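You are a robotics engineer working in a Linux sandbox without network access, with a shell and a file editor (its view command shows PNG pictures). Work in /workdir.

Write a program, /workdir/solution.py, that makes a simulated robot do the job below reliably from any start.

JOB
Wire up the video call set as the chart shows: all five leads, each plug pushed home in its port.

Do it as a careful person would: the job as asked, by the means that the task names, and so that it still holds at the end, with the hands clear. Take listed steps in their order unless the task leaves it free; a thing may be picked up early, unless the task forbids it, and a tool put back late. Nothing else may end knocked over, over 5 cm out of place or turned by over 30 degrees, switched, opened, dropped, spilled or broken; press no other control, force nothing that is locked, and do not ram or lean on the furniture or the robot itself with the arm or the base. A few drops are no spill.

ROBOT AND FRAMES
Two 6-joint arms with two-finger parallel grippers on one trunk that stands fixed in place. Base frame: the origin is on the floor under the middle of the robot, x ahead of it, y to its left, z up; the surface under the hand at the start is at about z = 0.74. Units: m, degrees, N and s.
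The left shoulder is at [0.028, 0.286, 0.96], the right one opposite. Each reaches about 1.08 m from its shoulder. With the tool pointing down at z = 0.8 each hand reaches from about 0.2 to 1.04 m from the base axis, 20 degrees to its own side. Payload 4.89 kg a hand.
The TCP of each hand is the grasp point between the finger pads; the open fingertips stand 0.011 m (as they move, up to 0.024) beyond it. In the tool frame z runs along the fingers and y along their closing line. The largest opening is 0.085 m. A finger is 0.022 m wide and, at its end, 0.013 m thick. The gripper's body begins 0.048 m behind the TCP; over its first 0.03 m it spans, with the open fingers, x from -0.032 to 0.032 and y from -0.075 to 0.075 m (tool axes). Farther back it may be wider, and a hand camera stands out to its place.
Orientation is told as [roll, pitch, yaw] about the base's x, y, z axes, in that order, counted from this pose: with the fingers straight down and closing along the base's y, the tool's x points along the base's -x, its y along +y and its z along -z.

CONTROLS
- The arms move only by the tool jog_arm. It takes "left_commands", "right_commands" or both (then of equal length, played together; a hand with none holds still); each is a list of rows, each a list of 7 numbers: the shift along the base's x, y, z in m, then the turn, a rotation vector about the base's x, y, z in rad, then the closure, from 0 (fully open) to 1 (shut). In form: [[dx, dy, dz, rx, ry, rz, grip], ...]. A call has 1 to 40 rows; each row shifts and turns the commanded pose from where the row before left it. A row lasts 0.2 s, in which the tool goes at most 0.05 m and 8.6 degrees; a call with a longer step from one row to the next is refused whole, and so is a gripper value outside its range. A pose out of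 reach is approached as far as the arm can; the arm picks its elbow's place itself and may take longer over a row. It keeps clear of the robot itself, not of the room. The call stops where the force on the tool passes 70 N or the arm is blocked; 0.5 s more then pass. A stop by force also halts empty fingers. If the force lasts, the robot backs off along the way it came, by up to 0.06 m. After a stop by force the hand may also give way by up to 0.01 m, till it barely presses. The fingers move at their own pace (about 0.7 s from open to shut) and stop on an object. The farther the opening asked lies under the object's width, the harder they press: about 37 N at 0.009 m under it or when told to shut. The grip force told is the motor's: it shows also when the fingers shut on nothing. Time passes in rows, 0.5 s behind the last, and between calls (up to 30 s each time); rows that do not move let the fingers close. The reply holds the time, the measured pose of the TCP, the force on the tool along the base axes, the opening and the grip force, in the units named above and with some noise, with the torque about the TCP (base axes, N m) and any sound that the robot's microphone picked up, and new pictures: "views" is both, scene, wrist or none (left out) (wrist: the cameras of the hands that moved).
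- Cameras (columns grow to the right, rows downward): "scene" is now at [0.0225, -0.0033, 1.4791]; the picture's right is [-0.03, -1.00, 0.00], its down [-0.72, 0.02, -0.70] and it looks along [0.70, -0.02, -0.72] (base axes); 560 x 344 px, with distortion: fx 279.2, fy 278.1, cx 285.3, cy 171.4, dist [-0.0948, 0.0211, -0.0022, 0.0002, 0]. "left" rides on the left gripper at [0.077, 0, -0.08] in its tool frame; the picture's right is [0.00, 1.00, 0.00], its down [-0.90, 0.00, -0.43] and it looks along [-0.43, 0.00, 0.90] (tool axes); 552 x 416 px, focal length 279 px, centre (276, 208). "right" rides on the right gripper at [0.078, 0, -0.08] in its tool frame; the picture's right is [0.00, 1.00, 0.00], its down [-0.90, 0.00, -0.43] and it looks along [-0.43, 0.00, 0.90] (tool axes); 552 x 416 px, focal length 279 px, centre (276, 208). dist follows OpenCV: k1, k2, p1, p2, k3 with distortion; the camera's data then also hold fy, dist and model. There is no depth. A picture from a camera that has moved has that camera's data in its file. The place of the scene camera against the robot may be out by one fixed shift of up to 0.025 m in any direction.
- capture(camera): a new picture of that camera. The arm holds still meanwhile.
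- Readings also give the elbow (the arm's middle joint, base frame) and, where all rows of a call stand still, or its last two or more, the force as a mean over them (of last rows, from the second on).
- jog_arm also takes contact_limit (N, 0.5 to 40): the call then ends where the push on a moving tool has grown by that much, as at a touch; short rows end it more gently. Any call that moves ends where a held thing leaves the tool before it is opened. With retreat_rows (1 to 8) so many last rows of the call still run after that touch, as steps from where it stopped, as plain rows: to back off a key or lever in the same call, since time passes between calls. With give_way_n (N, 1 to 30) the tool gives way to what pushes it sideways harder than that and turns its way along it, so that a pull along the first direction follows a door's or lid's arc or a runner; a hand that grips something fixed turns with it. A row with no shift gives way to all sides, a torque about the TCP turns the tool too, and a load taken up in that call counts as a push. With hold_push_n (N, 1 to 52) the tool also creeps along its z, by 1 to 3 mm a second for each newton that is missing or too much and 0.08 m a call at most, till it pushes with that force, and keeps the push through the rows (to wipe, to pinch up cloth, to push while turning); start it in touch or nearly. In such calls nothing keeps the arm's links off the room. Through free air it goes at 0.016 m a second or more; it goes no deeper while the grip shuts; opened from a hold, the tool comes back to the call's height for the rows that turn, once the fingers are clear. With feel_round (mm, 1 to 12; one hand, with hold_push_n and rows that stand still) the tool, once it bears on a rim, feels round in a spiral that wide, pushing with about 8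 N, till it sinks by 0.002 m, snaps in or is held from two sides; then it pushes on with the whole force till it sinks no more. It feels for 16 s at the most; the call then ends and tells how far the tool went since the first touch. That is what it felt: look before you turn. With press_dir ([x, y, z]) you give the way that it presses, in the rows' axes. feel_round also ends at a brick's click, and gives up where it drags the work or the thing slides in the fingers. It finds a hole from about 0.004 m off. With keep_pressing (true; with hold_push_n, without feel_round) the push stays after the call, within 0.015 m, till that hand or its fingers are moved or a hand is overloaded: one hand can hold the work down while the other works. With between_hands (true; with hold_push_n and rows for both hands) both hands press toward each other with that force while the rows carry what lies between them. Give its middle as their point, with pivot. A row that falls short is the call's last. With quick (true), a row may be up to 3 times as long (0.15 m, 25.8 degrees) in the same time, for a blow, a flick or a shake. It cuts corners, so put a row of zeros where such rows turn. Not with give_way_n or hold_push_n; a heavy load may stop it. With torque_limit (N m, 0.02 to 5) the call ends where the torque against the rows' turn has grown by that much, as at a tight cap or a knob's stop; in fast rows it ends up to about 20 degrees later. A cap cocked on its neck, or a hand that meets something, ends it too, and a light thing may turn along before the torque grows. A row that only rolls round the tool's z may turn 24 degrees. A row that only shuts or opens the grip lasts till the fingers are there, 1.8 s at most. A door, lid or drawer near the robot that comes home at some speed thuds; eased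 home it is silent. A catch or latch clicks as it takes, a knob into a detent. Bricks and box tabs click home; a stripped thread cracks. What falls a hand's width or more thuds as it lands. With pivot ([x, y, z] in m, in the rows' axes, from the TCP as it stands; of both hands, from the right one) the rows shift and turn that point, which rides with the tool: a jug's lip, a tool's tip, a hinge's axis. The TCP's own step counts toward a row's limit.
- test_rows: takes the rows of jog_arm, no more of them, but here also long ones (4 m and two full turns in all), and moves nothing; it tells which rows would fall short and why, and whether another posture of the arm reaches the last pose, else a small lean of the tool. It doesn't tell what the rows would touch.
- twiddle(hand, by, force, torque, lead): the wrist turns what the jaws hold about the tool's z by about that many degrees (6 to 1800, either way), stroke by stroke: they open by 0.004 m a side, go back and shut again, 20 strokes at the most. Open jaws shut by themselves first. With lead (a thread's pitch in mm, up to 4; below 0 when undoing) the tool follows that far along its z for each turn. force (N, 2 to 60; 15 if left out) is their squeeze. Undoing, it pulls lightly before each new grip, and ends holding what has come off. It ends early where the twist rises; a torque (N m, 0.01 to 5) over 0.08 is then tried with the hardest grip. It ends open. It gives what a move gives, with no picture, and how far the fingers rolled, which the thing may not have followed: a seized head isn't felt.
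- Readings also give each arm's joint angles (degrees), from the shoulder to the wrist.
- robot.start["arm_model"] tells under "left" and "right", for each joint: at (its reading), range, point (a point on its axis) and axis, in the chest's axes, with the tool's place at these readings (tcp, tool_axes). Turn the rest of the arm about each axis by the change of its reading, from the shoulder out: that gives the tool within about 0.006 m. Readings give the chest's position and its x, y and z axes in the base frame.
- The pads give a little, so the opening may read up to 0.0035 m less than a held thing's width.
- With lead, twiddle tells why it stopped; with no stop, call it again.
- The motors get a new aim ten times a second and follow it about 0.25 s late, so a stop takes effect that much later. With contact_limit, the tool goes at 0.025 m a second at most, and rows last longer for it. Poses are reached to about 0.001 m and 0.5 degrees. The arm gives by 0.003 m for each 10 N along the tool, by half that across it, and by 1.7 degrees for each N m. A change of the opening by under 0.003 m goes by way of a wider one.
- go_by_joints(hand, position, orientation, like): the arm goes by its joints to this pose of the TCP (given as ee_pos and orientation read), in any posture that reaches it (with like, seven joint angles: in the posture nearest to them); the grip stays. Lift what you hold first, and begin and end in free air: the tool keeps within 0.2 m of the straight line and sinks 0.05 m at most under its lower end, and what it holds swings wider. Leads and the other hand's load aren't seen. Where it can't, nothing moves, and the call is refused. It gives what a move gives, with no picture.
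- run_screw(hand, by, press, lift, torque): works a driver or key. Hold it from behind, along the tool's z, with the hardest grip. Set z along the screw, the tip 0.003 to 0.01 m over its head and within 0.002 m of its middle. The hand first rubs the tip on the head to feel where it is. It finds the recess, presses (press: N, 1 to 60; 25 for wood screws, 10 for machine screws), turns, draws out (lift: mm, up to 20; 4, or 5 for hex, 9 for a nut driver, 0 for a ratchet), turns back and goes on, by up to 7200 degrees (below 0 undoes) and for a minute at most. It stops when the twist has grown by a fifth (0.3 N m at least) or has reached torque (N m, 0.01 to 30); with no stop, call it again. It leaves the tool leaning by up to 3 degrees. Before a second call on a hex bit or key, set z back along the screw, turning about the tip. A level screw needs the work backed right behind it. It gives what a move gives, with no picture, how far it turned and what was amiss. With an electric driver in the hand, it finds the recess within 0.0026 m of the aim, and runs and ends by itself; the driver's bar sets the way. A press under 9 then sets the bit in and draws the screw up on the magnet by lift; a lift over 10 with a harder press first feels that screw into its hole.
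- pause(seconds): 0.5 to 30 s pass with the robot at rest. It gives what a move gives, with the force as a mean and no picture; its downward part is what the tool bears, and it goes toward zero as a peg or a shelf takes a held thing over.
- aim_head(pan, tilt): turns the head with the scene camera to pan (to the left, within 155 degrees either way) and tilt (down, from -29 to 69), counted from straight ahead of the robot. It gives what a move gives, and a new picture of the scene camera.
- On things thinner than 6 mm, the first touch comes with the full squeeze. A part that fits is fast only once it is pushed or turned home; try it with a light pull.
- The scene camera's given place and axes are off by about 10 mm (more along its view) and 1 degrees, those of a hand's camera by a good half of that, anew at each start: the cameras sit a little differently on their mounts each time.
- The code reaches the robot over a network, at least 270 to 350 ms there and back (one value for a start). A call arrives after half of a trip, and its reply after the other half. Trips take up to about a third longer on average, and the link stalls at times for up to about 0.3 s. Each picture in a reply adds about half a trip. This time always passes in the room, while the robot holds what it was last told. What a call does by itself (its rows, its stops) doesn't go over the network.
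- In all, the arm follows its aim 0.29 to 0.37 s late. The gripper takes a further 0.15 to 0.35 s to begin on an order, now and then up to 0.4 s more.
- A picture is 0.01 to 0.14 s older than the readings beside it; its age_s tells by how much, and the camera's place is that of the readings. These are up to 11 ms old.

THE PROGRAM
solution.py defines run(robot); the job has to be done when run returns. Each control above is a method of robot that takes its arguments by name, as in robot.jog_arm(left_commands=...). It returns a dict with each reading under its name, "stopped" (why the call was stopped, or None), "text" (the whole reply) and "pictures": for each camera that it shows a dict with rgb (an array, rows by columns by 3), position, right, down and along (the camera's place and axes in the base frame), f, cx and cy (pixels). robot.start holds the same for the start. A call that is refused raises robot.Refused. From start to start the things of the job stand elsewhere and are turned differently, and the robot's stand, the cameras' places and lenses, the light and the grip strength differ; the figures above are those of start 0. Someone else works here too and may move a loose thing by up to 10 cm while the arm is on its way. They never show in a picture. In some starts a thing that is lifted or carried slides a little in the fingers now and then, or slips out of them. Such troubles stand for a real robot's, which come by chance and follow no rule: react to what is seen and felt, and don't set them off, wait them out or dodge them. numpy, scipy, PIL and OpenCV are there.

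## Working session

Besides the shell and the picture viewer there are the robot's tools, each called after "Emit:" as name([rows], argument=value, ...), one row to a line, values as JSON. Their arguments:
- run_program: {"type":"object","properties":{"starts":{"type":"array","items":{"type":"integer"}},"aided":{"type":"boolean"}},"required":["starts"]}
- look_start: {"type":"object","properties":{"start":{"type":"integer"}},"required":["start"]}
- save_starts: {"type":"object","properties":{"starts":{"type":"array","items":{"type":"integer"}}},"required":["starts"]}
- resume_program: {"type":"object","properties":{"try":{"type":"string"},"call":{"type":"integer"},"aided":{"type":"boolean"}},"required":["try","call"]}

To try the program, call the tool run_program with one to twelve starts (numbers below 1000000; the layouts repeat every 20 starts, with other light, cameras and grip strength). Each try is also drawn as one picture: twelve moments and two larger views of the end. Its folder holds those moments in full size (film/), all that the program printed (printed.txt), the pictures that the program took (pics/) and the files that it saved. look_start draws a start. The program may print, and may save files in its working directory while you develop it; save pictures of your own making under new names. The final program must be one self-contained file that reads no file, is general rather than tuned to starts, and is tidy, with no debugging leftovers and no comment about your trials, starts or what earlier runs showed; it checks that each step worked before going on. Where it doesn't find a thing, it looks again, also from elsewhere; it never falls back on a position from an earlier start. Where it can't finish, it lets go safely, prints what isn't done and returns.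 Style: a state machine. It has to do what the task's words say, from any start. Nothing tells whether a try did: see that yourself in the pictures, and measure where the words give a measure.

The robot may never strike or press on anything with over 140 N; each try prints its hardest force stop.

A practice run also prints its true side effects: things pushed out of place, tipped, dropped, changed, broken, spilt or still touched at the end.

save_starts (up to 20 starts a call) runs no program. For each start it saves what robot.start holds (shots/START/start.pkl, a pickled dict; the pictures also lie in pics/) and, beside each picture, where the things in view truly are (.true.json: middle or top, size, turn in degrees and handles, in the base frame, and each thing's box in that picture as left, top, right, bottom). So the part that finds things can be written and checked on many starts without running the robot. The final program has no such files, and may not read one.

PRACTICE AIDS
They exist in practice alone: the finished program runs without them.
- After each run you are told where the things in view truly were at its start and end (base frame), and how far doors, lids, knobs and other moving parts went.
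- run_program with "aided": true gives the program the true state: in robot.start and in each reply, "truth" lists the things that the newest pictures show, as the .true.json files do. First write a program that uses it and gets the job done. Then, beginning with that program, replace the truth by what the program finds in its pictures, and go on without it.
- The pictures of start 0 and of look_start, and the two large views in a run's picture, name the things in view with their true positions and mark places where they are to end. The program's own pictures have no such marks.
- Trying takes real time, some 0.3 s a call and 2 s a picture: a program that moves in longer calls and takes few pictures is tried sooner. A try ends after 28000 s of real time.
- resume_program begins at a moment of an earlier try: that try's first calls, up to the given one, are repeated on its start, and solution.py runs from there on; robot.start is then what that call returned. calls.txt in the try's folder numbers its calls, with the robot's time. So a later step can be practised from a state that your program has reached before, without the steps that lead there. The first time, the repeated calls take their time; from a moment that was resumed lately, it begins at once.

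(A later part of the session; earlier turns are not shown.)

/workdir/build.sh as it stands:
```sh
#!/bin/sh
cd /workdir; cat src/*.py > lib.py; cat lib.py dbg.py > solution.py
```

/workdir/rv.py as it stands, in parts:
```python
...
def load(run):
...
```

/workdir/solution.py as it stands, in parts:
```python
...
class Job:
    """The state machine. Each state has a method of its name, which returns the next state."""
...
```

```bash
cd /workdir && cp lib.py solution.py; python3 sum.py 029_start9040 | cut -c1-1500
```

```text
== 029_start9040 [864.3 -68.1 739.9 -0.1] (cpu 13.8)
      overview #23-51 seated 479 | 3 gaps 5:None 6:None 8:None
  #52 p4 b[-22 33] y-5 q0.82 try 1 
      unplug #54-60 | overview #61-70 seated 479
  #71 p5 b[-23 33] y-4 q0.84 try 2 PULL_CLEAR tilt 0 yaw -4 shift -74 clr 0.0 entry [0. -16.] 
      grasp #78-79>PULL_CLEAR w3.0 g43 | pull_clear #80-85 | overview #86-103 seated 79 | 1 gaps 4:None
  ok: 0
      overview #118-128 seated 079
  ok: 2se
      overview #147-156 seated 0279
  ok: 5
      overview #171-181 seated 02579
  ok: 4
      overview #196-206 seated 024579
  #207 p7 y[-51 -135] y43 q1.05 try 1 
      #212 [-44 -159 43] F [0.1 1. -0.3] w11.9 heard: pop | unplug #209-212>SET_DOWN | #215 [-116 -133 27] F [-0.1 -0.2 1.7] w11.9 r 14 LIM | set_down #213-219
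  ok: 7
  #242 p8 y[-99 -167] y26 q0.87 try 1 CARRY tilt 8 yaw 26 shift -2 clr 4.5 entry [-4. 20.] 
      #254 [-104 -156 37] F [-0.7 -0.3 0.8] w0.0 r 6 LIM | grasp #251-254>SET_DOWN w0.0 g33 | set_down #255-257
  ok: 8se 6 3 1se
      final_check #340-361>FINISH | 10 gaps 
```

```bash
cd /workdir && python3 - <<'EOF'
import pickle, numpy as np, cv2
f = open('runs/029_start9040/log.pkl','rb'); L=[]
try:
    while True: L.append(pickle.load(f))
except EOFError: pass
ims=[]
for n in range(0,30):
    name, kw, rep = L[n]
    if name=='capture':
        c=kw['camera']; im=cv2.imdecode(rep['pictures'][c]['rgb'],1)[:,:,::-1].copy()
        cv2.putText(im,f"{n} {c}",(5,20),0,0.7,(255,255,255),2); ims.append(im)
ims=[ims[i] for i in (0,1,3,10,11,7)]
cv2.imwrite('all.png', np.vstack([np.hstack(ims[:3]),np.hstack(ims[3:6])]))
EOF
```

```text
(no output)
```

View /workdir/all.png

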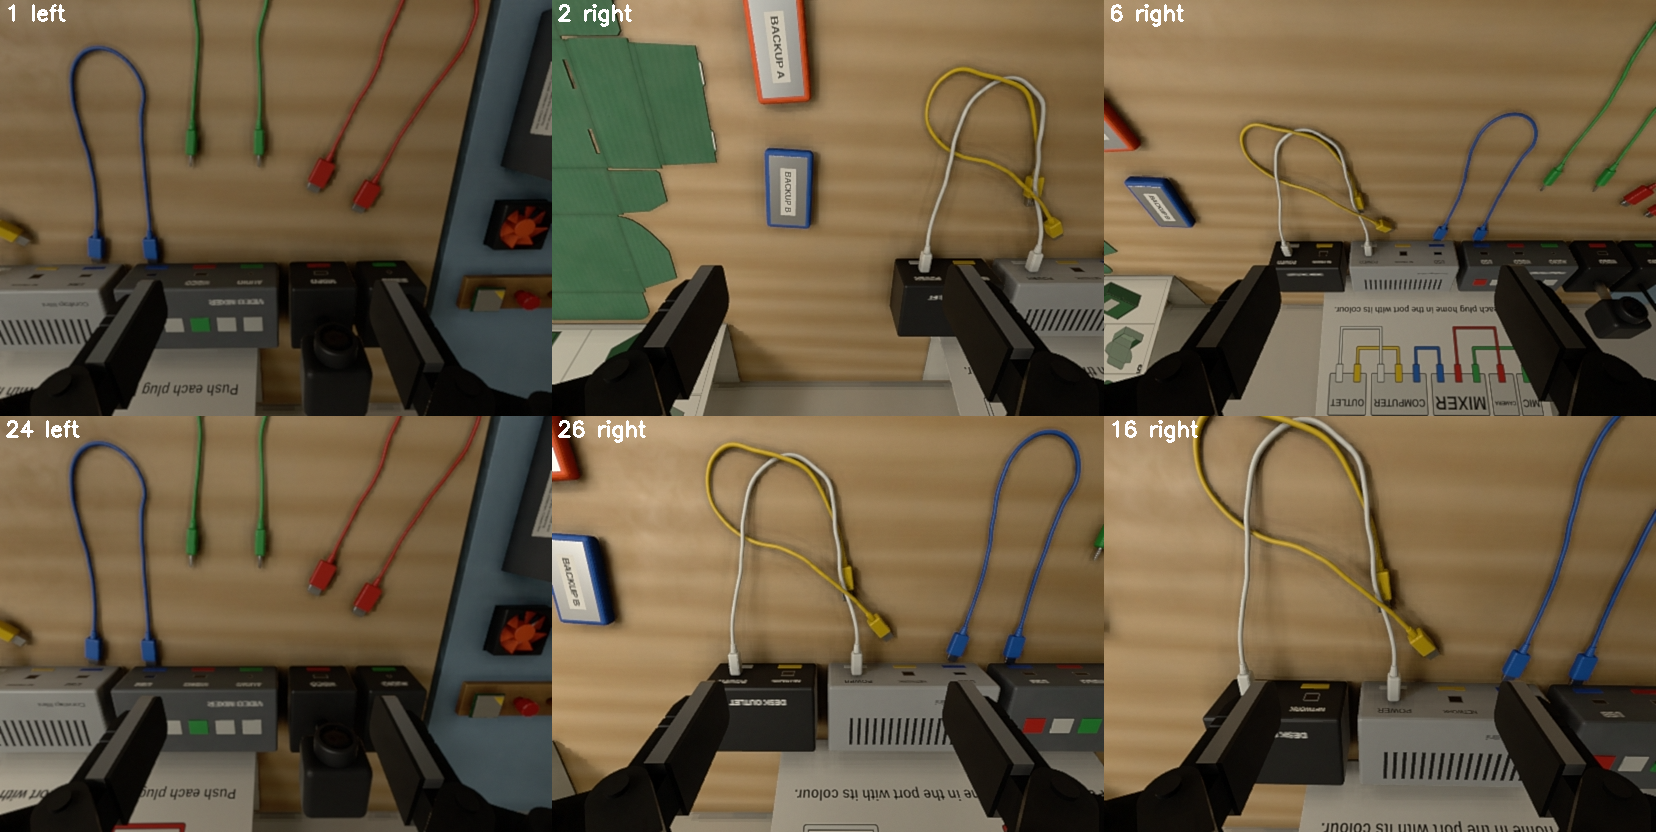

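```bash
cd /workdir && ./build.sh && cat >> solution.py <<'EOF'
_gap3 = Job.port_gap
def _gap4(J, i):
    r = _gap3(J, i)
    p = int(abs(SPY.start["left_ee_pos"][0]) * 1e4) % 10
    if r is not None and i in (p, (p + 3) % 10) and i not in J.redone and len(J.seated) == 10:
        J.pushed_again[i] = max(J.pushed_again[i], 3)
        return 0.0017
    return r
Job.port_gap = _gap4
EOF
```

```text
(no output)
```

Emit:
run_program(starts=[300,303,306,310,313,317], aided=true)

```text
start 300: the program ran to its end; ended at 816 s after 360 calls; force stops 0; side effects: none; picture: runs/030_start300/film.png
truly, at the start (base frame, m): green lead middle [0.584, 0.083, 0.742]; green plug middle [0.715, 0.106, 0.745], turned -93.0 degrees; green plug middle [0.713, 0.032, 0.745], turned -103.0 degrees; red lead middle [0.645, 0.259, 0.742]; red plug middle [0.774, 0.23, 0.745], turned -116.0 degrees; red plug middle [0.748, 0.176, 0.745], turned -116.0 degrees; blue lead middle [0.659, 0.049, 0.743]; blue plug middle [0.787, 0.071, 0.745], turned -89.0 degrees; blue plug middle [0.79, 0.012, 0.745], turned -95.0 degrees; yellow lead middle [0.574, -0.235, 0.743]; yellow plug middle [0.703, -0.19, 0.746], turned -84.0 degrees; yellow plug middle [0.704, -0.25, 0.746], turned -78.0 degrees; white lead middle [0.679, -0.21, 0.742]; white plug middle [0.801, -0.165, 0.746], turned -84.0 degrees; white plug middle [0.812, -0.224, 0.746], turned -83.0 degrees; power supply middle [0.67, 0.4, 0.781], turned 0.0 degrees
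truly, at the end (base frame, m): green lead middle [0.729, 0.156, 0.755]; green plug middle [0.853, 0.092, 0.77], turned -90.0 degrees; red lead middle [0.727, 0.126, 0.755]; red plug middle [0.849, 0.176, 0.77], turned -90.0 degrees; red plug middle [0.849, 0.032, 0.771], turned -90.0 degrees; blue lead middle [0.723, -0.072, 0.754]; blue plug middle [0.85, -0.028, 0.77], turned -90.0 degrees; blue plug middle [0.85, -0.108, 0.77], turned -90.0 degrees; yellow lead middle [0.727, -0.255, 0.753]; yellow plug middle [0.854, -0.168, 0.77], turned -90.0 degrees; yellow plug middle [0.854, -0.308, 0.77], turned -90.0 degrees; white lead middle [0.727, -0.279, 0.754]; white plug middle [0.851, -0.228, 0.77], turned -90.0 degrees; white plug middle [0.851, -0.368, 0.77], turned -90.0 degrees; power supply middle [0.67, 0.4, 0.781], turned 0.0 degrees; blue drive middle [0.76, -0.54, 0.748], turned -94.0 degrees
All five leads are plugged in.

start 303: the program ran to its end; ended at 847 s after 375 calls; force stops 0; side effects: none; picture: runs/030_start303/film.png
truly, at the start (base frame, m): green lead middle [0.61, 0.212, 0.742]; green plug middle [0.744, 0.226, 0.745], turned -97.0 degrees; green plug middle [0.737, 0.167, 0.745], turned -97.0 degrees; red lead middle [0.622, 0.363, 0.742]; red plug middle [0.736, 0.43, 0.745], turned -73.0 degrees; red plug middle [0.754, 0.373, 0.745], turned -73.0 degrees; blue lead middle [0.66, -0.042, 0.743]; blue plug middle [0.752, 0.046, 0.745], turned -64.0 degrees; blue plug middle [0.791, -0.001, 0.745], turned -59.0 degrees; yellow lead middle [0.652, -0.228, 0.742]; yellow plug middle [0.767, -0.158, 0.746], turned -71.0 degrees; yellow plug middle [0.787, -0.215, 0.746], turned -72.0 degrees; white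 lead middle [0.545, -0.101, 0.742]; white plug middle [0.659, -0.033, 0.746], turned -71.0 degrees; white plug middle [0.677, -0.09, 0.746], turned -72.0 degrees; power supply middle [0.62, 0.55, 0.781], turned 0.0 degrees
truly, at the end (base frame, m): green lead middle [0.677, 0.315, 0.754]; green plug middle [0.803, 0.242, 0.77], turned -90.0 degrees; red lead middle [0.682, 0.286, 0.753]; red plug middle [0.799, 0.326, 0.77], turned -90.0 degrees; red plug middle [0.799, 0.182, 0.77], turned -90.0 degrees; blue lead middle [0.673, 0.077, 0.753]; blue plug middle [0.8, 0.122, 0.77], turned -90.0 degrees; blue plug middle [0.8, 0.042, 0.769], turned -90.0 degrees; yellow lead middle [0.675, -0.088, 0.753]; yellow plug middle [0.803, -0.018, 0.77], turned -90.0 degrees; yellow plug middle [0.803, -0.158, 0.77], turned -90.0 degrees; white lead middle [0.691, -0.157, 0.753]; white plug middle [0.801, -0.218, 0.77], turned -90.0 degrees; white plug middle [0.801, -0.078, 0.77], turned -90.0 degrees; power supply middle [0.62, 0.55, 0.781], turned 0.0 degrees; blue drive middle [0.71, -0.39, 0.748], turned -94.0 degrees
All five leads are plugged in.

start 306: the program ran to its end; ended at 699 s after 312 calls; force stops 0; side effects: none; picture: runs/030_start306/film.png
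truly, at the start (base frame, m): green lead middle [0.513, 0.099, 0.742]; green plug middle [0.639, 0.051, 0.745], turned -124.0 degrees; green plug middle [0.605, 0.001, 0.745], turned -124.0 degrees; red lead middle [0.539, 0.227, 0.742]; red plug middle [0.671, 0.209, 0.745], turned -111.0 degrees; red plug middle [0.649, 0.153, 0.745], turned -111.0 degrees; blue lead middle [0.53, -0.035, 0.742]; blue plug middle [0.657, -0.075, 0.745], turned -121.0 degrees; blue plug middle [0.626, -0.127, 0.745], turned -121.0 degrees; yellow lead middle [0.546, -0.364, 0.742]; yellow plug middle [0.678, -0.341, 0.746], turned -93.0 degrees; yellow plug middle [0.675, -0.401, 0.746], turned -93.0 degrees; white lead middle [0.468, -0.237, 0.742]; white plug middle [0.598, -0.21, 0.746], turned -91.0 degrees; white plug middle [0.597, -0.27, 0.746], turned -91.0 degrees; power supply middle [0.57, 0.35, 0.781], turned 0.0 degrees
truly, at the end (base frame, m): green lead middle [0.628, 0.111, 0.755]; green plug middle [0.753, 0.208, 0.77], turned -90.0 degrees; green plug middle [0.753, 0.042, 0.77], turned -90.0 degrees; red lead middle [0.63, 0.081, 0.753]; red plug middle [0.749, 0.126, 0.77], turned -90.0 degrees; red plug middle [0.749, -0.018, 0.77], turned -90.0 degrees; blue lead middle [0.623, -0.123, 0.754]; blue plug middle [0.75, -0.078, 0.77], turned -90.0 degrees; blue plug middle [0.75, -0.158, 0.77], turned -90.0 degrees; yellow lead middle [0.626, -0.294, 0.754]; yellow plug middle [0.754, -0.218, 0.77], turned -90.0 degrees; yellow plug middle [0.754, -0.358, 0.77], turned -90.0 degrees; white lead middle [0.631, -0.319, 0.753]; white plug middle [0.751, -0.278, 0.77], turned -90.0 degrees; white plug middle [0.751, -0.418, 0.77], turned -90.0 degrees; power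 supply middle [0.57, 0.35, 0.781], turned 0.0 degrees
All five leads are plugged in.

start 310: the program ran to its end; ended at 728 s after 328 calls; force stops 0; side effects: none; picture: runs/030_start310/film.png
truly, at the start (base frame, m): green lead middle [0.663, 0.074, 0.742]; green plug middle [0.789, 0.124, 0.745], turned -115.0 degrees; green plug middle [0.764, 0.069, 0.745], turned -115.0 degrees; red lead middle [0.565, 0.132, 0.742]; red plug middle [0.693, 0.165, 0.745], turned -88.0 degrees; red plug middle [0.695, 0.105, 0.745], turned -88.0 degrees; blue lead middle [0.593, -0.128, 0.742]; blue plug middle [0.724, -0.108, 0.745], turned -94.0 degrees; blue plug middle [0.72, -0.167, 0.745], turned -94.0 degrees; yellow lead middle [0.511, -0.382, 0.742]; yellow plug middle [0.626, -0.312, 0.746], turned -72.0 degrees; yellow plug middle [0.645, -0.369, 0.746], turned -72.0 degrees; white lead middle [0.518, -0.277, 0.742]; white plug middle [0.629, -0.205, 0.746], turned -70.0 degrees; white plug middle [0.65, -0.261, 0.746], turned -70.0 degrees; power supply middle [0.62, 0.35, 0.781], turned 0.0 degrees
truly, at the end (base frame, m): green lead middle [0.696, 0.084, 0.755]; green plug middle [0.803, 0.042, 0.77], turned -90.0 degrees; red lead middle [0.675, 0.064, 0.753]; red plug middle [0.799, 0.126, 0.77], turned -90.0 degrees; red plug middle [0.799, -0.018, 0.77], turned -90.0 degrees; blue lead middle [0.673, -0.112, 0.754]; blue plug middle [0.8, -0.078, 0.77], turned -90.0 degrees; blue plug middle [0.8, -0.158, 0.77], turned -90.0 degrees; yellow lead middle [0.679, -0.311, 0.753]; yellow plug middle [0.803, -0.218, 0.77], turned -90.0 degrees; yellow plug middle [0.804, -0.358, 0.77], turned -90.0 degrees; white lead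 middle [0.675, -0.337, 0.755]; white plug middle [0.801, -0.278, 0.77], turned -90.0 degrees; white plug middle [0.801, -0.418, 0.77], turned -90.0 degrees; power supply middle [0.62, 0.35, 0.781], turned 0.0 degrees; blue drive middle [0.71, -0.59, 0.748], turned -94.0 degrees
All five leads are plugged in.

start 313: the program ran to its end; ended at 758 s after 338 calls; force stops 0; side effects: none; picture: runs/030_start313/film.png
truly, at the start (base frame, m): green lead middle [0.612, 0.016, 0.742]; green plug middle [0.709, 0.109, 0.745], turned -59.0 degrees; green plug middle [0.74, 0.058, 0.745], turned -59.0 degrees; red lead middle [0.636, 0.214, 0.742]; red plug middle [0.769, 0.216, 0.745], turned -102.0 degrees; red plug middle [0.756, 0.158, 0.745], turned -102.0 degrees; blue lead middle [0.558, -0.109, 0.743]; blue plug middle [0.652, -0.014, 0.745], turned -57.0 degrees; blue plug middle [0.68, -0.061, 0.746], turned -56.0 degrees; yellow lead middle [0.661, -0.299, 0.742]; yellow plug middle [0.789, -0.34, 0.746], turned -120.0 degrees; yellow plug middle [0.759, -0.392, 0.746], turned -120.0 degrees; white lead middle [0.654, -0.122, 0.743]; white plug middle [0.773, -0.067, 0.746], turned -76.0 degrees; white plug middle [0.787, -0.125, 0.746], turned -78.0 degrees; blue drive middle [0.71, -0.54, 0.748], turned -94.0 degrees
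truly, at the end (base frame, m): green lead middle [0.676, 0.171, 0.754]; green plug middle [0.803, 0.092, 0.77], turned -90.0 degrees; red lead middle [0.674, 0.112, 0.753]; red plug middle [0.799, 0.176, 0.77], turned -90.0 degrees; red plug middle [0.8, 0.032, 0.77], turned -90.0 degrees; blue lead middle [0.677, -0.093, 0.754]; blue plug middle [0.8, -0.028, 0.77], turned -90.0 degrees; blue plug middle [0.8, -0.108, 0.77], turned -90.0 degrees; yellow lead middle [0.676, -0.237, 0.752]; yellow plug middle [0.803, -0.168, 0.77], turned -90.0 degrees; yellow plug middle [0.804, -0.308, 0.77], turned -90.0 degrees; white lead middle [0.707, -0.238, 0.757]; white plug middle [0.801, -0.228, 0.77], turned -90.0 degrees; white plug middle [0.801, -0.368, 0.77], turned -90.0 degrees; power supply middle [0.62, 0.4, 0.781], turned 0.0 degrees; blue drive middle [0.71, -0.54, 0.748], turned -94.0 degrees
All five leads are plugged in.

start 317: the program ran to its end; ended at 718 s after 323 calls; force stops 0; side effects: none; picture: runs/030_start317/film.png
truly, at the start (base frame, m): green lead middle [0.538, 0.208, 0.744]; green plug middle [0.665, 0.245, 0.745], turned -85.0 degrees; green plug middle [0.669, 0.185, 0.745], turned -86.0 degrees; red lead middle [0.411, 0.244, 0.742]; red plug middle [0.543, 0.238, 0.745], turned -106.0 degrees; red plug middle [0.527, 0.18, 0.745], turned -106.0 degrees; blue lead middle [0.513, 0.108, 0.742]; blue plug middle [0.645, 0.103, 0.745], turned -105.0 degrees; blue plug middle [0.629, 0.045, 0.745], turned -105.0 degrees; yellow lead middle [0.525, -0.219, 0.742]; yellow plug middle [0.65, -0.167, 0.746], turned -80.0 degrees; yellow plug middle [0.66, -0.226, 0.746], turned -80.0 degrees; white lead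 middle [0.453, 0.0, 0.742]; white plug middle [0.584, -0.017, 0.746], turned -110.0 degrees; white plug middle [0.563, -0.073, 0.746], turned -110.0 degrees; power supply middle [0.52, 0.5, 0.781], turned 0.0 degrees
truly, at the end (base frame, m): green lead middle [0.577, 0.279, 0.754]; green plug middle [0.703, 0.358, 0.77], turned -90.0 degrees; green plug middle [0.703, 0.192, 0.77], turned -90.0 degrees; red lead middle [0.574, 0.201, 0.753]; red plug middle [0.699, 0.276, 0.77], turned -90.0 degrees; red plug middle [0.699, 0.132, 0.77], turned -90.0 degrees; blue lead middle [0.573, 0.027, 0.754]; blue plug middle [0.7, 0.072, 0.77], turned -90.0 degrees; blue plug middle [0.7, -0.008, 0.77], turned -90.0 degrees; yellow lead middle [0.576, -0.148, 0.754]; yellow plug middle [0.704, -0.068, 0.77], turned -90.0 degrees; yellow plug middle [0.703, -0.208, 0.77], turned -90.0 degrees; white lead middle [0.578, -0.175, 0.755]; white plug middle [0.701, -0.128, 0.77], turned -90.0 degrees; white plug middle [0.701, -0.268, 0.77], turned -90.0 degrees; power supply middle [0.52, 0.5, 0.781], turned 0.0 degrees
All five leads are plugged in.
```

```bash
cd /workdir && cp lib.py solution.py; for s in 300 303 306 310 313 317; do python3 sum.py 030_start$s | sed -n '/UNPLUG/,$p' | sed -E 's/ F \[[^]]*\]//g; s/#[0-9]+(-[0-9]+)? ?//g' | cut -c1-300; echo; done
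```

```text
      grasp >CARRY w19.9 g35 | carry >INSERT w19.9 g35 | [-23 244 55] w19.9 heard: snap r 13 LIM | insert >RELEASE at [0.1 0.5 0.3] | final_check >UNPLUG | [-46. 99 42] w20.3 heard: pop | unplug >SET_DOWN | [-115 81 25] w20.3 r 13 LIM | set_down | 4 gaps 
  p3 r[-95 70] y-50 q1.05 try 1 CARRY tilt 8 yaw -50 shift -2 clr 4.5 entry [16. 16.] 
      grasp >CARRY w20.2 g36 | carry >INSERT w20.2 g36 | [-18 98 54] w20.2 heard: snap r 13 LIM | insert >RELEASE at [1.7 -1.1 0.1] | final_check >UNPLUG | [-47. -100 45] w15.2 heard: pop | unplug >SET_DOWN | [-115 -83 25] w15.1 r 14 LIM | set_down | 7 gaps 
  ok: 6
      final_check >FINISH | 10 gaps 

      grasp >CARRY w12.1 g35 | carry >INSERT w12.1 g35 | [-17 -300 54] w12.1 heard: snap r 14 LIM | insert >RELEASE at [1.7 -0.4 0.8] | final_check >UNPLUG | [-44 39 45] w17.1 heard: pop | unplug >SET_DOWN | [-114 74 26] w17.1 r 14 LIM | set_down | 5 gaps 
  p4 b[-100 78] y23 q1.05 try 1 CARRY tilt 15 yaw 23 shift -2  
      grasp >CARRY w16.4 g35 | carry >INSERT w16.4 g35 | [-22 40 52. ] w16.4 heard: snap r 13 LIM | insert >RELEASE at [-0.3 0.9 -0.4] | final_check >UNPLUG | [-45 -160 43] w12.1 heard: pop | unplug >SET_DOWN | [-113 -142 27] w12.1 r 13 LIM | set_down | 8 gaps 5:1.0
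  ok: 7se
      final_check >FINISH | 10 gaps 

      grasp >CARRY w15.0 g28 | carry >INSERT w15.1 g28 | [-17 -239 54] w15.1 heard: snap r 15 LIM | insert >RELEASE at [0.8 0.8 1. ] | final_check >UNPLUG | [-50 325 43] w11.1 heard: pop | unplug >SET_DOWN | [-143 328 24] w11.1 r 13 LIM | set_down | 1 gaps 
  p0 g[-133 341] y58 q1.05 try 1 CARRY tilt 15 yaw 58 shift -2  
      grasp >CARRY w11.0 g28 | carry >INSERT w11.0 g28 | [-23. 326 51] w11.0 heard: snap r 16 LIM | insert >RELEASE at [-1. 0.7 -0.5] | final_check >UNPLUG | [-44 99 45] w20.0 heard: pop | unplug >SET_DOWN | [-115. 79 25] w20.0 r 14 LIM | set_down | 4 gaps 
  ok: 3se
      final_check >FINISH | 10 gaps 

      grasp >CARRY w11.9 g34 | carry >INSERT w11.9 g35 | [-21 -160 50] w11.9 heard: snap r 13 LIM | insert >RELEASE at [0.5 -0.6 -0.8] | final_check >UNPLUG | [-45 98 44] w20.0 heard: pop | unplug >SET_DOWN | [-118 76 25] w20.0 r 13 LIM | set_down | 4 gaps 0:-1.8
  p3 r[-91 68] y-36 q1.05 try 1 CARRY tilt 8 yaw -36 shift -2 clr 4.5 entry [16. 16.] 
      grasp >CARRY w19.9 g35 | carry >INSERT w19.9 g34 | [-17 99 54] w19.9 heard: snap r 13 LIM | insert >RELEASE at [3.2 -0.7 -0.2] | final_check >UNPLUG | [-46 -100 46. ] w15.1 heard: pop | unplug >SET_DOWN | [-112 -79 26] w15.1 r 14 LIM | set_down | 7 gaps 
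  ok: 6se
      final_check >FINISH | 10 gaps 

      grasp >CARRY w11.1 g40 | carry >INSERT w10.8 g40 | [-22 160 56] w10.8 heard: snap r 16 LIM | insert >RELEASE at [-1.2 0. 0.9] | final_check >UNPLUG | [-48 326 44] w10.9 heard: pop | unplug >SET_DOWN | [-137 329 26] w10.9 r 14 LIM | set_down | 1 gaps 
  p0 g[-117 345] y57 q1.05 try 1 CARRY tilt 15 yaw 57 shift -2  
      grasp >CARRY w11.3 g40 | carry >INSERT w11.3 g39 | [-24 326 51] w10.8 heard: snap r 14 LIM | insert >RELEASE at [-2.2 -0.1 -0.6] | final_check >UNPLUG | [-45. 99 43] w20.1 heard: pop | unplug >SET_DOWN | [-115 76 26] w20.1 r 14 LIM | set_down | 4 gaps 3:1.9
  ok: 3
      final_check >FINISH | 10 gaps 

      grasp >CARRY w15.1 g24 | carry >INSERT w14.8 g24 | [-20 -240 51] w14.8 heard: snap r 15 LIM | insert >RELEASE at [0.7 -0.5 1.2] | final_check >UNPLUG | [-25. 243 45] w40.6 r 15 LIM | unplug | final_check >UNPLUG | [-45. 40 44] w16.7 heard: pop | unplug >SET_DOWN | [-114 69 24] w16.7 r 13 LIM |
  p4 b[-99 74] y21 q1.05 try 1 CARRY tilt 15 yaw 21 shift -2  
      grasp >CARRY w17.0 g24 | [-105 71 81] w0.3 r 7 LEFT | carry >SET_DOWN w0.3 g19 | set_down 
  ok: 4se
      final_check >FINISH | 10 gaps 
```

```bash
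cd /workdir && cmp solution.py lib.py && echo same && awk 'length>120' solution.py | wc -l && wc -l solution.py && cp solution.py old/lib_final3.py && python3 -m py_compile solution.py && echo ok
```

```text
same
0
1361 solution.py
ok
```

```bash
cd /workdir && sed -n 1,420p solution.py
```

```text
"""Wires up the video call set: five leads, ten plugs, each pushed home in the port of its colour."""
from collections import Counter, namedtuple
from enum import Enum, auto
from itertools import combinations, permutations

import cv2
import numpy as np
from scipy import ndimage
from scipy.optimize import least_squares
from scipy.spatial.distance import cdist
from scipy.spatial.transform import Rotation

MM = 0.001
AHEAD, LEFT, UP = np.eye(3)
TOOL_DOWN = np.diag([-1.0, 1.0, -1.0])
TABLE_Z = 0.74
WOOD = np.array([137.0, 107.0, 72.0], np.float32)

# The chart's ports from left to right: colour, and nominal place along the row of boxes.
PORTS = [("green", 0.326), ("red", 0.244), ("green", 0.160), ("red", 0.100), ("blue", 0.040),
         ("blue", -0.040), ("yellow", -0.100), ("white", -0.160), ("yellow", -0.240), ("white", -0.300)]
PORT_HEIGHT = 0.030
RIM_WIDTH = 0.0011
STRIP_HEIGHT = 0.0134
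STRIP_SIZE = (0.028, 0.006)
FOOT_RECESS = 0.0023

# Each lead's plug: its body (length, width, height), the radius of its edges, the length of its metal tip,
# the port's hole, whether that is round, and the mix of colour channels in which the plug stands out.
Kind = namedtuple("Kind", "body radius tip hole is_round mix")
KINDS = {"red": Kind((0.030, 0.020, 0.0105), 0.0017, 0.009, (0.0145, 0.0050), False, (1.0, -1.0, 0.0)),
         "green": Kind((0.028, 0.011, 0.011), 0.0029, 0.014, (0.0040, 0.0040), True, (-1.0, 1.0, 0.0)),
         "blue": Kind((0.028, 0.017, 0.0095), 0.0016, 0.009, (0.0125, 0.0050), False, (-1.0, 0.0, 1.0)),
         "yellow": Kind((0.026, 0.015, 0.013), 0.0018, 0.013, (0.0122, 0.0085), False, (0.5, 0.5, -1.0)),
         "white": Kind((0.028, 0.012, 0.012), 0.0026, 0.010, (0.0060, 0.0060), True, (-0.7, 0.0, 1.0))}
SLEEVE_LENGTH = 0.010
SLEEVE_RADIUS = 0.0035
LOOP_DEPTH = 0.21
CABLE_WIDTH = 0.004

FULL_OPENING = 0.085
PAD_HALF_WIDTH = 0.011
PAD_LENGTH = 0.0372
PAD_EDGE_OFFSET = 0.0042
PAD_EDGE_WIDTH = 0.0064


def turn(axis, degrees):
    return Rotation.from_euler(axis, degrees, degrees=True).as_matrix()


def rotation(vector):
    return cv2.Rodrigues(np.array(vector, float))[0]


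def rotation_vector(matrix):
    return Rotation.from_matrix(matrix).as_rotvec()


def tool_axes(yaw, tilt, roll=0.0):
    """Tool orientation with the fingers leaning forward by tilt, heading along yaw."""
    return turn("z", yaw) @ turn("x", roll) @ turn("y", -tilt) @ TOOL_DOWN


def fingertip(opening):
    """How far the fingertips stand beyond the TCP; they swing on links as the gripper shuts."""
    return np.sqrt(0.0575 ** 2 - (opening / 2 - 0.0057) ** 2) - 0.0333


def ramp(value, low, high):
    return np.clip((value - low) / (high - low), 0.0, 1.0)


def heading(yaw):
    return turn("z", yaw) @ AHEAD


def wrapped(degrees):
    return (degrees + 180.0) % 360.0 - 180.0


def box_points(low, high, step):
    """A grid of points that fills a box."""
    lines = [np.linspace(a, b, int(np.ceil((b - a) / step)) + 1) for a, b in zip(low, high)]
    return np.stack(np.meshgrid(*lines), -1).reshape(-1, 3)


# ---------------------------------------------------------------- pictures

class Camera:
    """A hand camera: its mount in the tool frame and the colour balance that makes the table's wood neutral."""

    def __init__(self, picture, position, axes):
        self.position = (np.array(picture["position"], float) - position) @ axes
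        told = np.array([picture["right"], picture["down"], picture["along"]], float).T
        self.axes = Rotation.from_matrix(axes.T @ told).as_matrix()
        self.focal = float(picture["f"])
        self.centre = np.array([picture["cx"], picture["cy"]], float) - 0.5
        self.error = np.zeros(6)
        self.gain = np.ones(3, np.float32)

    def mount(self, error=None):
        error = self.error if error is None else error
        return self.position + self.axes @ error[:3], self.axes @ rotation(error[3:])

    def balance(self, rgb):
        hue, saturation, value = cv2.split(cv2.cvtColor(np.ascontiguousarray(rgb), cv2.COLOR_RGB2HSV))
        wood = (hue > 7) & (hue < 24) & (saturation > 75) & (saturation < 170) & (value > 60)
        if wood.mean() >= 0.05:
            self.gain = WOOD / np.median(rgb[wood], axis=0).astype(np.float32)
        return rgb.astype(np.float32) * self.gain


class View:
    """One picture of a hand camera, with the tool's pose and the opening at that moment. In the hand's own shade,
    white takes on some of the wood's colour."""

    def __init__(self, camera, rgb, position, axes, opening):
        self.camera = camera
        self.rgb = camera.balance(rgb)
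        self.position, self.axes, self.opening = position, axes, opening
        self.is_shaded = False
        self.maps = {}

    def pose(self, error=None):
        position, axes = self.camera.mount(error)
        return self.position + self.axes @ position, self.axes @ axes

    def project(self, points, error=None):
        position, axes = self.pose(error)
        local = (points - position) @ axes
        return local[..., :2] / np.maximum(local[..., 2:], 1e-3) * self.camera.focal + self.camera.centre

    def on_level(self, pixels, z):
        """The points at height z that the pixels show."""
        position, axes = self.pose()
        rays = np.c_[(pixels - self.camera.centre) / self.camera.focal, np.ones(len(pixels))] @ axes.T
        return position + rays * (z - position[2]) / np.minimum(rays[:, 2:], -1e-3)

    def inside(self, pixels, margin=2):
        height, width = self.rgb.shape[:2]
        return ((pixels[..., 0] > margin) & (pixels[..., 0] < width - 1 - margin)
                & (pixels[..., 1] > margin) & (pixels[..., 1] < height - 1 - margin))

    def sample(self, image, points):
        """The image's values at a grid of points of the room."""
        return pick(image, self.project(points))

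    def colour(self, name):
        """How much each pixel looks like that lead's colour, from 0 to 1."""
        if name not in self.maps:
            r, g, b = cv2.split(cv2.GaussianBlur(self.rgb, (0, 0), 0.6))
            if name == "red":
                score = ramp((r - np.maximum(g, b)) / (r + 15), 0.33, 0.52)
            elif name == "green":
                score = ramp((g - np.maximum(r, b)) / (g + 15), 0.06, 0.28)
            elif name == "blue":
                score = ramp((b - r) / (b + 15), 0.15, 0.45) * ramp((b - g) / (b + 15), 0.05, 0.2)
            elif name == "yellow":
                score = (ramp((g - b) / (g + 15), 0.42, 0.66) * ramp(g / (r + 1), 0.6, 0.7)
                         * ramp(r / (g + 1), 0.9, 1.05))
            elif self.is_shaded:
                score = (ramp(b / (r + 1), 0.54, 0.64) * ramp(b, 30, 45) * ramp(r / (b + 1), 0.8, 0.95)
                         * (1 - self.fingers()))
            else:
                score = ramp(b / (r + 1), 0.64, 0.78) * ramp(b, 65, 95) * ramp(r / (b + 1), 0.8, 0.95)
            self.maps[name] = score.astype(np.float32)
        return self.maps[name]

    def contrast(self, name):
        """A mix of the channels that is high on that lead and near zero on wood, lit or shaded."""
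        return (self.rgb / WOOD) @ np.float32(KINDS[name].mix)

    def wood_around(self, point):
        """The share of bare wood on a ring round a point of the table."""
        angles = np.linspace(0, 2 * np.pi, 24, endpoint=False)
        pixels = self.project(point + 0.024 * np.c_[np.cos(angles), np.sin(angles), 0 * angles])
        r, g, b = (pick(self.rgb, pixels) / WOOD).T
        wood = (g > 0.3) & (abs(r - g) < 0.2 * g) & (abs(b - g) < 0.3 * g)
        return wood.sum() / max(np.sum(~self.hidden(pixels)), 8)

    def fingers(self):
        """A mask of the hand's own fingers."""
        if "fingers" not in self.maps:
            mask = np.zeros(self.rgb.shape[:2], np.float32)
            half, tip = self.opening / 2, fingertip(self.opening)
            for side in (1, -1):
                for y, z in (((half, half + 0.009), (tip - 0.04, tip + MM)),
                             ((half, half + 0.016), (tip - 0.04, tip - 0.007)),
                             ((half - 0.012 * ramp(half, 0.015, 0.04), half + 0.034), (tip - 0.075, tip - 0.036))):
                    corners = np.array([(x, side * b, c) for x in (-0.012, 0.012) for b in y for c in z])
                    outline = self.project(self.position + corners @ self.axes.T)
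                    cv2.fillConvexPoly(mask, cv2.convexHull(np.int32(np.round(outline))), 1.0)
            self.maps["fingers"] = mask
        return self.maps["fingers"]

    def hidden(self, pixels):
        """Which of the pixels lie outside the picture or on the fingers."""
        return ~self.inside(pixels) | (pick(self.fingers(), pixels) > 0.0)


def pick(image, pixels):
    """The image's values at a list or a grid of pixels."""
    grid = np.clip(pixels, -100, 2000).astype(np.float32).reshape(-1, *pixels.shape[-2:])
    return cv2.remap(image, grid, None, cv2.INTER_LINEAR).reshape(pixels.shape[:-1] + image.shape[2:])


def plane_grid(half_u, half_v, step):
    return np.meshgrid(*(np.arange(-round(half / step), round(half / step) + 1) * step for half in (half_u, half_v)))


def soft_shape(u, v, size, blur, is_round=False):
    """A blurred rectangle or disc."""
    if is_round:
        return ramp(size[0] / 2 - np.hypot(u, v), -blur, blur)
    return ramp(size[0] / 2 - abs(u), -blur, blur) * ramp(size[1] / 2 - abs(v), -blur, blur)


def peak(score, needed):
    """Offset (columns, rows) of the highest score from the middle, to a fraction of a cell; None if it is unclear."""
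    i, j = np.unravel_index(np.argmax(score), score.shape)
    if score[i, j] < needed or not (0 < i < score.shape[0] - 1 and 0 < j < score.shape[1] - 1):
        return None
    shift = [0.5 * (a - c) / min(a - 2 * b + c, -1e-9) for a, b, c in (score[i, j - 1:j + 2], score[i - 1:i + 2, j])]
    return np.array([j, i]) + shift - (np.array(score.shape[::-1]) - 1) / 2


# ---------------------------------------------------------------- the row of boxes

class Row:
    """The boxes' front plane and the ports in it. Its frame: x into the boxes, y to the left, z up from the table."""

    def __init__(self, x, y, yaw):
        self.values = np.r_[x, y, TABLE_Z, yaw, np.zeros(len(PORTS))]

    @property
    def table(self):
        return self.values[2]

    @property
    def yaw(self):
        return self.values[3]

    @property
    def axes(self):
        return rotation(UP * np.radians(self.yaw))

    def to_base(self, points):
        return np.asarray(points, float) @ self.axes.T + self.values[:3]

    def from_base(self, points):
        return (np.asarray(points, float) - self.values[:3]) @ self.axes

    def places(self):
        return np.array([place for _, place in PORTS]) + self.values[4:]

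    def port(self, index, height=PORT_HEIGHT):
        return self.to_base([0.0, self.places()[index], height])

    def solid(self):
        """Points of the boxes' fronts and tops, the webcam, the microphone and what stands on the next table."""
        mic, webcam = self.places()[:2]
        return self.to_base(np.vstack([box_points((0.0, -0.37, 0.0), (0.0, 0.39, 0.060), 0.006),
                                       box_points((0.012, -0.37, 0.066), (0.07, 0.39, 0.066), 0.012),
                                       box_points((0.008, webcam - 0.03, 0.102), (0.05, webcam + 0.03, 0.155), 0.01),
                                       box_points((0.025, mic - 0.01, 0.06), (0.06, mic + 0.01, 0.17), 0.013),
                                       box_points((0.002, mic - 0.02, 0.17), (0.04, mic + 0.02, 0.23), 0.013),
                                       box_points((-0.35, 0.44, 0.0), (0.0, 0.44, 0.09), 0.015)]))


def find_row(views):
    """Finds the line of coloured strips that matches the chart; returns the row and the number of strips seen."""
    step = 3 * MM
    xs, ys = np.arange(0.35, 1.15, step), np.arange(-0.8, 0.8, step)
    x, y = np.meshgrid(xs, ys, indexing="ij")
    grid = np.stack([x, y, np.full_like(x, TABLE_Z + STRIP_HEIGHT)], -1)
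    maps = {}
    for name in ("green", "red", "blue", "yellow"):
        seen = [cv2.blur(view.sample(view.colour(name), grid), (7, 1)) for view in views]
        peaks = ndimage.maximum_filter(np.minimum(np.max(seen, axis=0) * 2, 1.0), (7, 5))
        maps[name] = cv2.GaussianBlur(peaks, (0, 0), 1.5)
    best = (None, -1.0)
    for yaw in np.arange(-24, 25, 1.5):
        total = 0
        for name, place in PORTS:
            if name in maps:
                shift = turn("z", yaw) @ LEFT * place / step
                total = total + cv2.warpAffine(maps[name], np.float32([[1, 0, -shift[1]], [0, 1, -shift[0]]]),
                                               x.shape[::-1])
        i, j = np.unravel_index(np.argmax(total), total.shape)
        if total[i, j] > best[1]:
            best = (Row(xs[i], ys[j], yaw), float(total[i, j]))
    return best


def find_mark(view, row, index, is_hole, reach):
    """The pixel of a port's hole or of its coloured strip, sought within reach of where it is expected."""
    name = PORTS[index][0]
    size = np.array(KINDS[name].hole if is_hole else STRIP_SIZE)
    middle = row.port(index, PORT_HEIGHT if is_hole else STRIP_HEIGHT)
    plane = row.axes.T[1:]
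    rough = reach > 5 * MM
    step = (0.8 if rough else 0.3) * MM
    half = size / 2 + 2.6 * MM
    u, v = plane_grid(*half, step)
    if not view.inside(view.project(middle + np.array([half, -half, half * [1, -1], half * [-1, 1]]) @ plane)).all():
        return None
    blur = np.linalg.norm(middle - view.pose()[0]) / view.camera.focal
    is_round = is_hole and KINDS[name].is_round
    shapes = [soft_shape(u, v, size, blur, is_round)]
    grid = middle + np.stack(plane_grid(*(half + reach), step), -1) @ plane
    if rough:
        misfit = cv2.matchTemplate(view.sample(view.colour(name), grid), shapes[0].astype(np.float32), cv2.TM_SQDIFF)
        offset = peak(1 - misfit / shapes[0].sum(), 0.3)
    else:
        if is_hole:
            shapes.append(soft_shape(u, v, size + 2 * RIM_WIDTH, blur, is_round))
        basis = np.linalg.qr(np.stack([np.ones_like(u), u, v] + shapes, -1).reshape(u.size, -1))[0]
        basis = basis.T.reshape(-1, *u.shape).astype(np.float32)
        explained, spread = 0, 6.0 * u.size
        for image in cv2.split(view.sample(view.rgb, grid)):
            image = image - image.mean()
            parts = [cv2.matchTemplate(image, part, cv2.TM_CCORR) ** 2 for part in basis]
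            explained = explained + sum(parts[3:])
            spread = (spread + cv2.matchTemplate(image * image, np.ones(u.shape, np.float32), cv2.TM_CCORR)
                      - sum(parts[:3]))
        offset = peak(explained / spread, 0.62 if is_hole else 0.8)
    return None if offset is None else view.project(middle + offset * step @ plane)


def pad_match(view, side, reach, step):
    """A corner of a finger pad's grey edge, and how well that edge fits the picture at shifts of up to reach."""
    length = 0.020
    corner = view.position + view.axes @ [PAD_HALF_WIDTH, side * (view.opening / 2 + PAD_EDGE_OFFSET),
                                          fingertip(view.opening) - PAD_LENGTH]
    half = np.array([PAD_EDGE_WIDTH / 2 + 2 * MM, length / 2])
    u, v = plane_grid(*half, step)
    shape = soft_shape(u, v - 3 * MM, (PAD_EDGE_WIDTH, length), 2 * step).astype(np.float32)
    grid = np.stack(plane_grid(*(half + reach), step), -1) + [0.0, length / 2 - 3 * MM]
    image = view.sample(view.rgb.min(axis=2), corner + grid @ view.axes.T[1:])
    return corner, cv2.matchTemplate(image, shape, cv2.TM_CCOEFF_NORMED)


def place_camera(view):
    """Sets the camera's place on its mount so that both open finger pads are where the picture shows them."""
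    camera, step, best = view.camera, 0.6 * MM, (0.0, None)
    for depth in np.arange(-0.045, 0.045, 1.5 * MM):
        camera.error = np.r_[0.0, 0.0, depth, np.zeros(3)]
        score = sum(pad_match(view, side, 0.024, step)[1] for side in (1, -1)) / 2
        offset = peak(score, 0.6)
        if offset is not None and score.max() > best[0]:
            best = (score.max(), camera.error - np.r_[np.r_[0.0, offset * step] @ camera.axes, np.zeros(3)])
    camera.error = np.zeros(6) if best[1] is None else best[1]
    return best[0]


def find_pad(view, side):
    """The place of a finger pad's corner and the pixel where it is seen, or None."""
    step = 0.2 * MM
    corner, score = pad_match(view, side, 3 * MM, step)
    offset = peak(score, 0.75)
    return None if offset is None else (corner, view.project(corner + offset * step @ view.axes.T[1:]))


def sight_marks(row, view, reach):
    """The ports' holes and strips that the view shows: their indices, heights and pixels."""
    rough = reach > 5 * MM
    marks = [(index, PORT_HEIGHT if is_hole else STRIP_HEIGHT, find_mark(view, row, index, is_hole, reach))
             for index, (name, _) in enumerate(PORTS) for is_hole in (False, True)
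             if not (rough and (is_hole or name == "white"))]
    marks = [mark for mark in marks if mark[2] is not None]
    return tuple(map(np.array, zip(*marks)))


def adjust(row, views, reach):
    """Fits the row and the cameras' mounts to the ports and finger pads in the views; returns the marks' misses."""
    cameras = list(dict.fromkeys(view.camera for view in views))
    marks = [(view, sight_marks(row, view, reach)) for view in views]
    pads = [(view, find_pad(view, side)) for view in views for side in (1, -1)]
    count = len(row.values)
    prior = np.r_[row.values[:2], TABLE_Z, row.yaw, np.zeros(len(PORTS) + 6 * len(cameras))]
    spread = np.r_[0.05, 0.05, 0.5 * MM, 5.0, np.full(len(PORTS), 0.4 * MM),
                   np.tile([10 * MM] * 3 + [0.012] * 3, len(cameras))]
    noise = 1.5 if reach > 5 * MM else 0.5

    def misses(values):
        row.values = values[:count]
        errors = dict(zip(cameras, values[count:].reshape(-1, 6)))
        places = row.places()
        of_marks = [view.project(row.to_base(np.c_[0.0 * seen[0], places[seen[0]], seen[1]]), errors[view.camera])
                    - seen[2] for view, seen in marks if seen]
        of_pads = [view.project(seen[0], errors[view.camera]) - seen[1] for view, seen in pads if seen]
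        return np.vstack([np.zeros((0, 2))] + of_marks), np.reshape(of_pads, (-1, 2))

    def residuals(values):
        of_marks, of_pads = misses(values)
        return np.r_[of_marks.ravel() / noise, of_pads.ravel() / 0.5, (values - prior) / spread]

    values = np.r_[row.values, np.concatenate([camera.error for camera in cameras])]
    values = least_squares(residuals, values, x_scale=spread, loss="soft_l1", f_scale=1.5, max_nfev=30).x
    for camera, error in zip(cameras, values[count:].reshape(-1, 6)):
        camera.error = error
    return misses(values)[0]


def register(view, row, index):
    """Corrects the view's distance from the boxes by the line, beside that port, where their front meets the wood."""
    step = 0.25 * MM
    x, y = np.meshgrid(FOOT_RECESS + np.arange(-28, 29) * step, row.places()[index] + np.r_[-24:-12, 13:25] * MM)
    r, _, b = cv2.split(view.sample(view.rgb, row.to_base(np.stack([x, y, 0 * x], -1))))
    fall = -ndimage.gaussian_filter1d(np.median(r - 1.3 * b, axis=0), 4.0, order=1, mode="nearest")[16:-16]
    view.position = view.position - heading(row.yaw) * (np.argmax(fall) - len(fall) // 2) * step


# ---------------------------------------------------------------- plugs

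CORNERS = np.array(np.meshgrid(*[(-1.0, 1.0)] * 3)).reshape(3, -1).T
ON_TABLE = (0.02, 0.02, 0.0003, 0.03, 0.03, 0.5)
IN_PORT = (0.008, 0.002, 0.0002, 0.005, 0.01, 0.06)
SURE, DOUBTFUL = 0.55, 0.45
```

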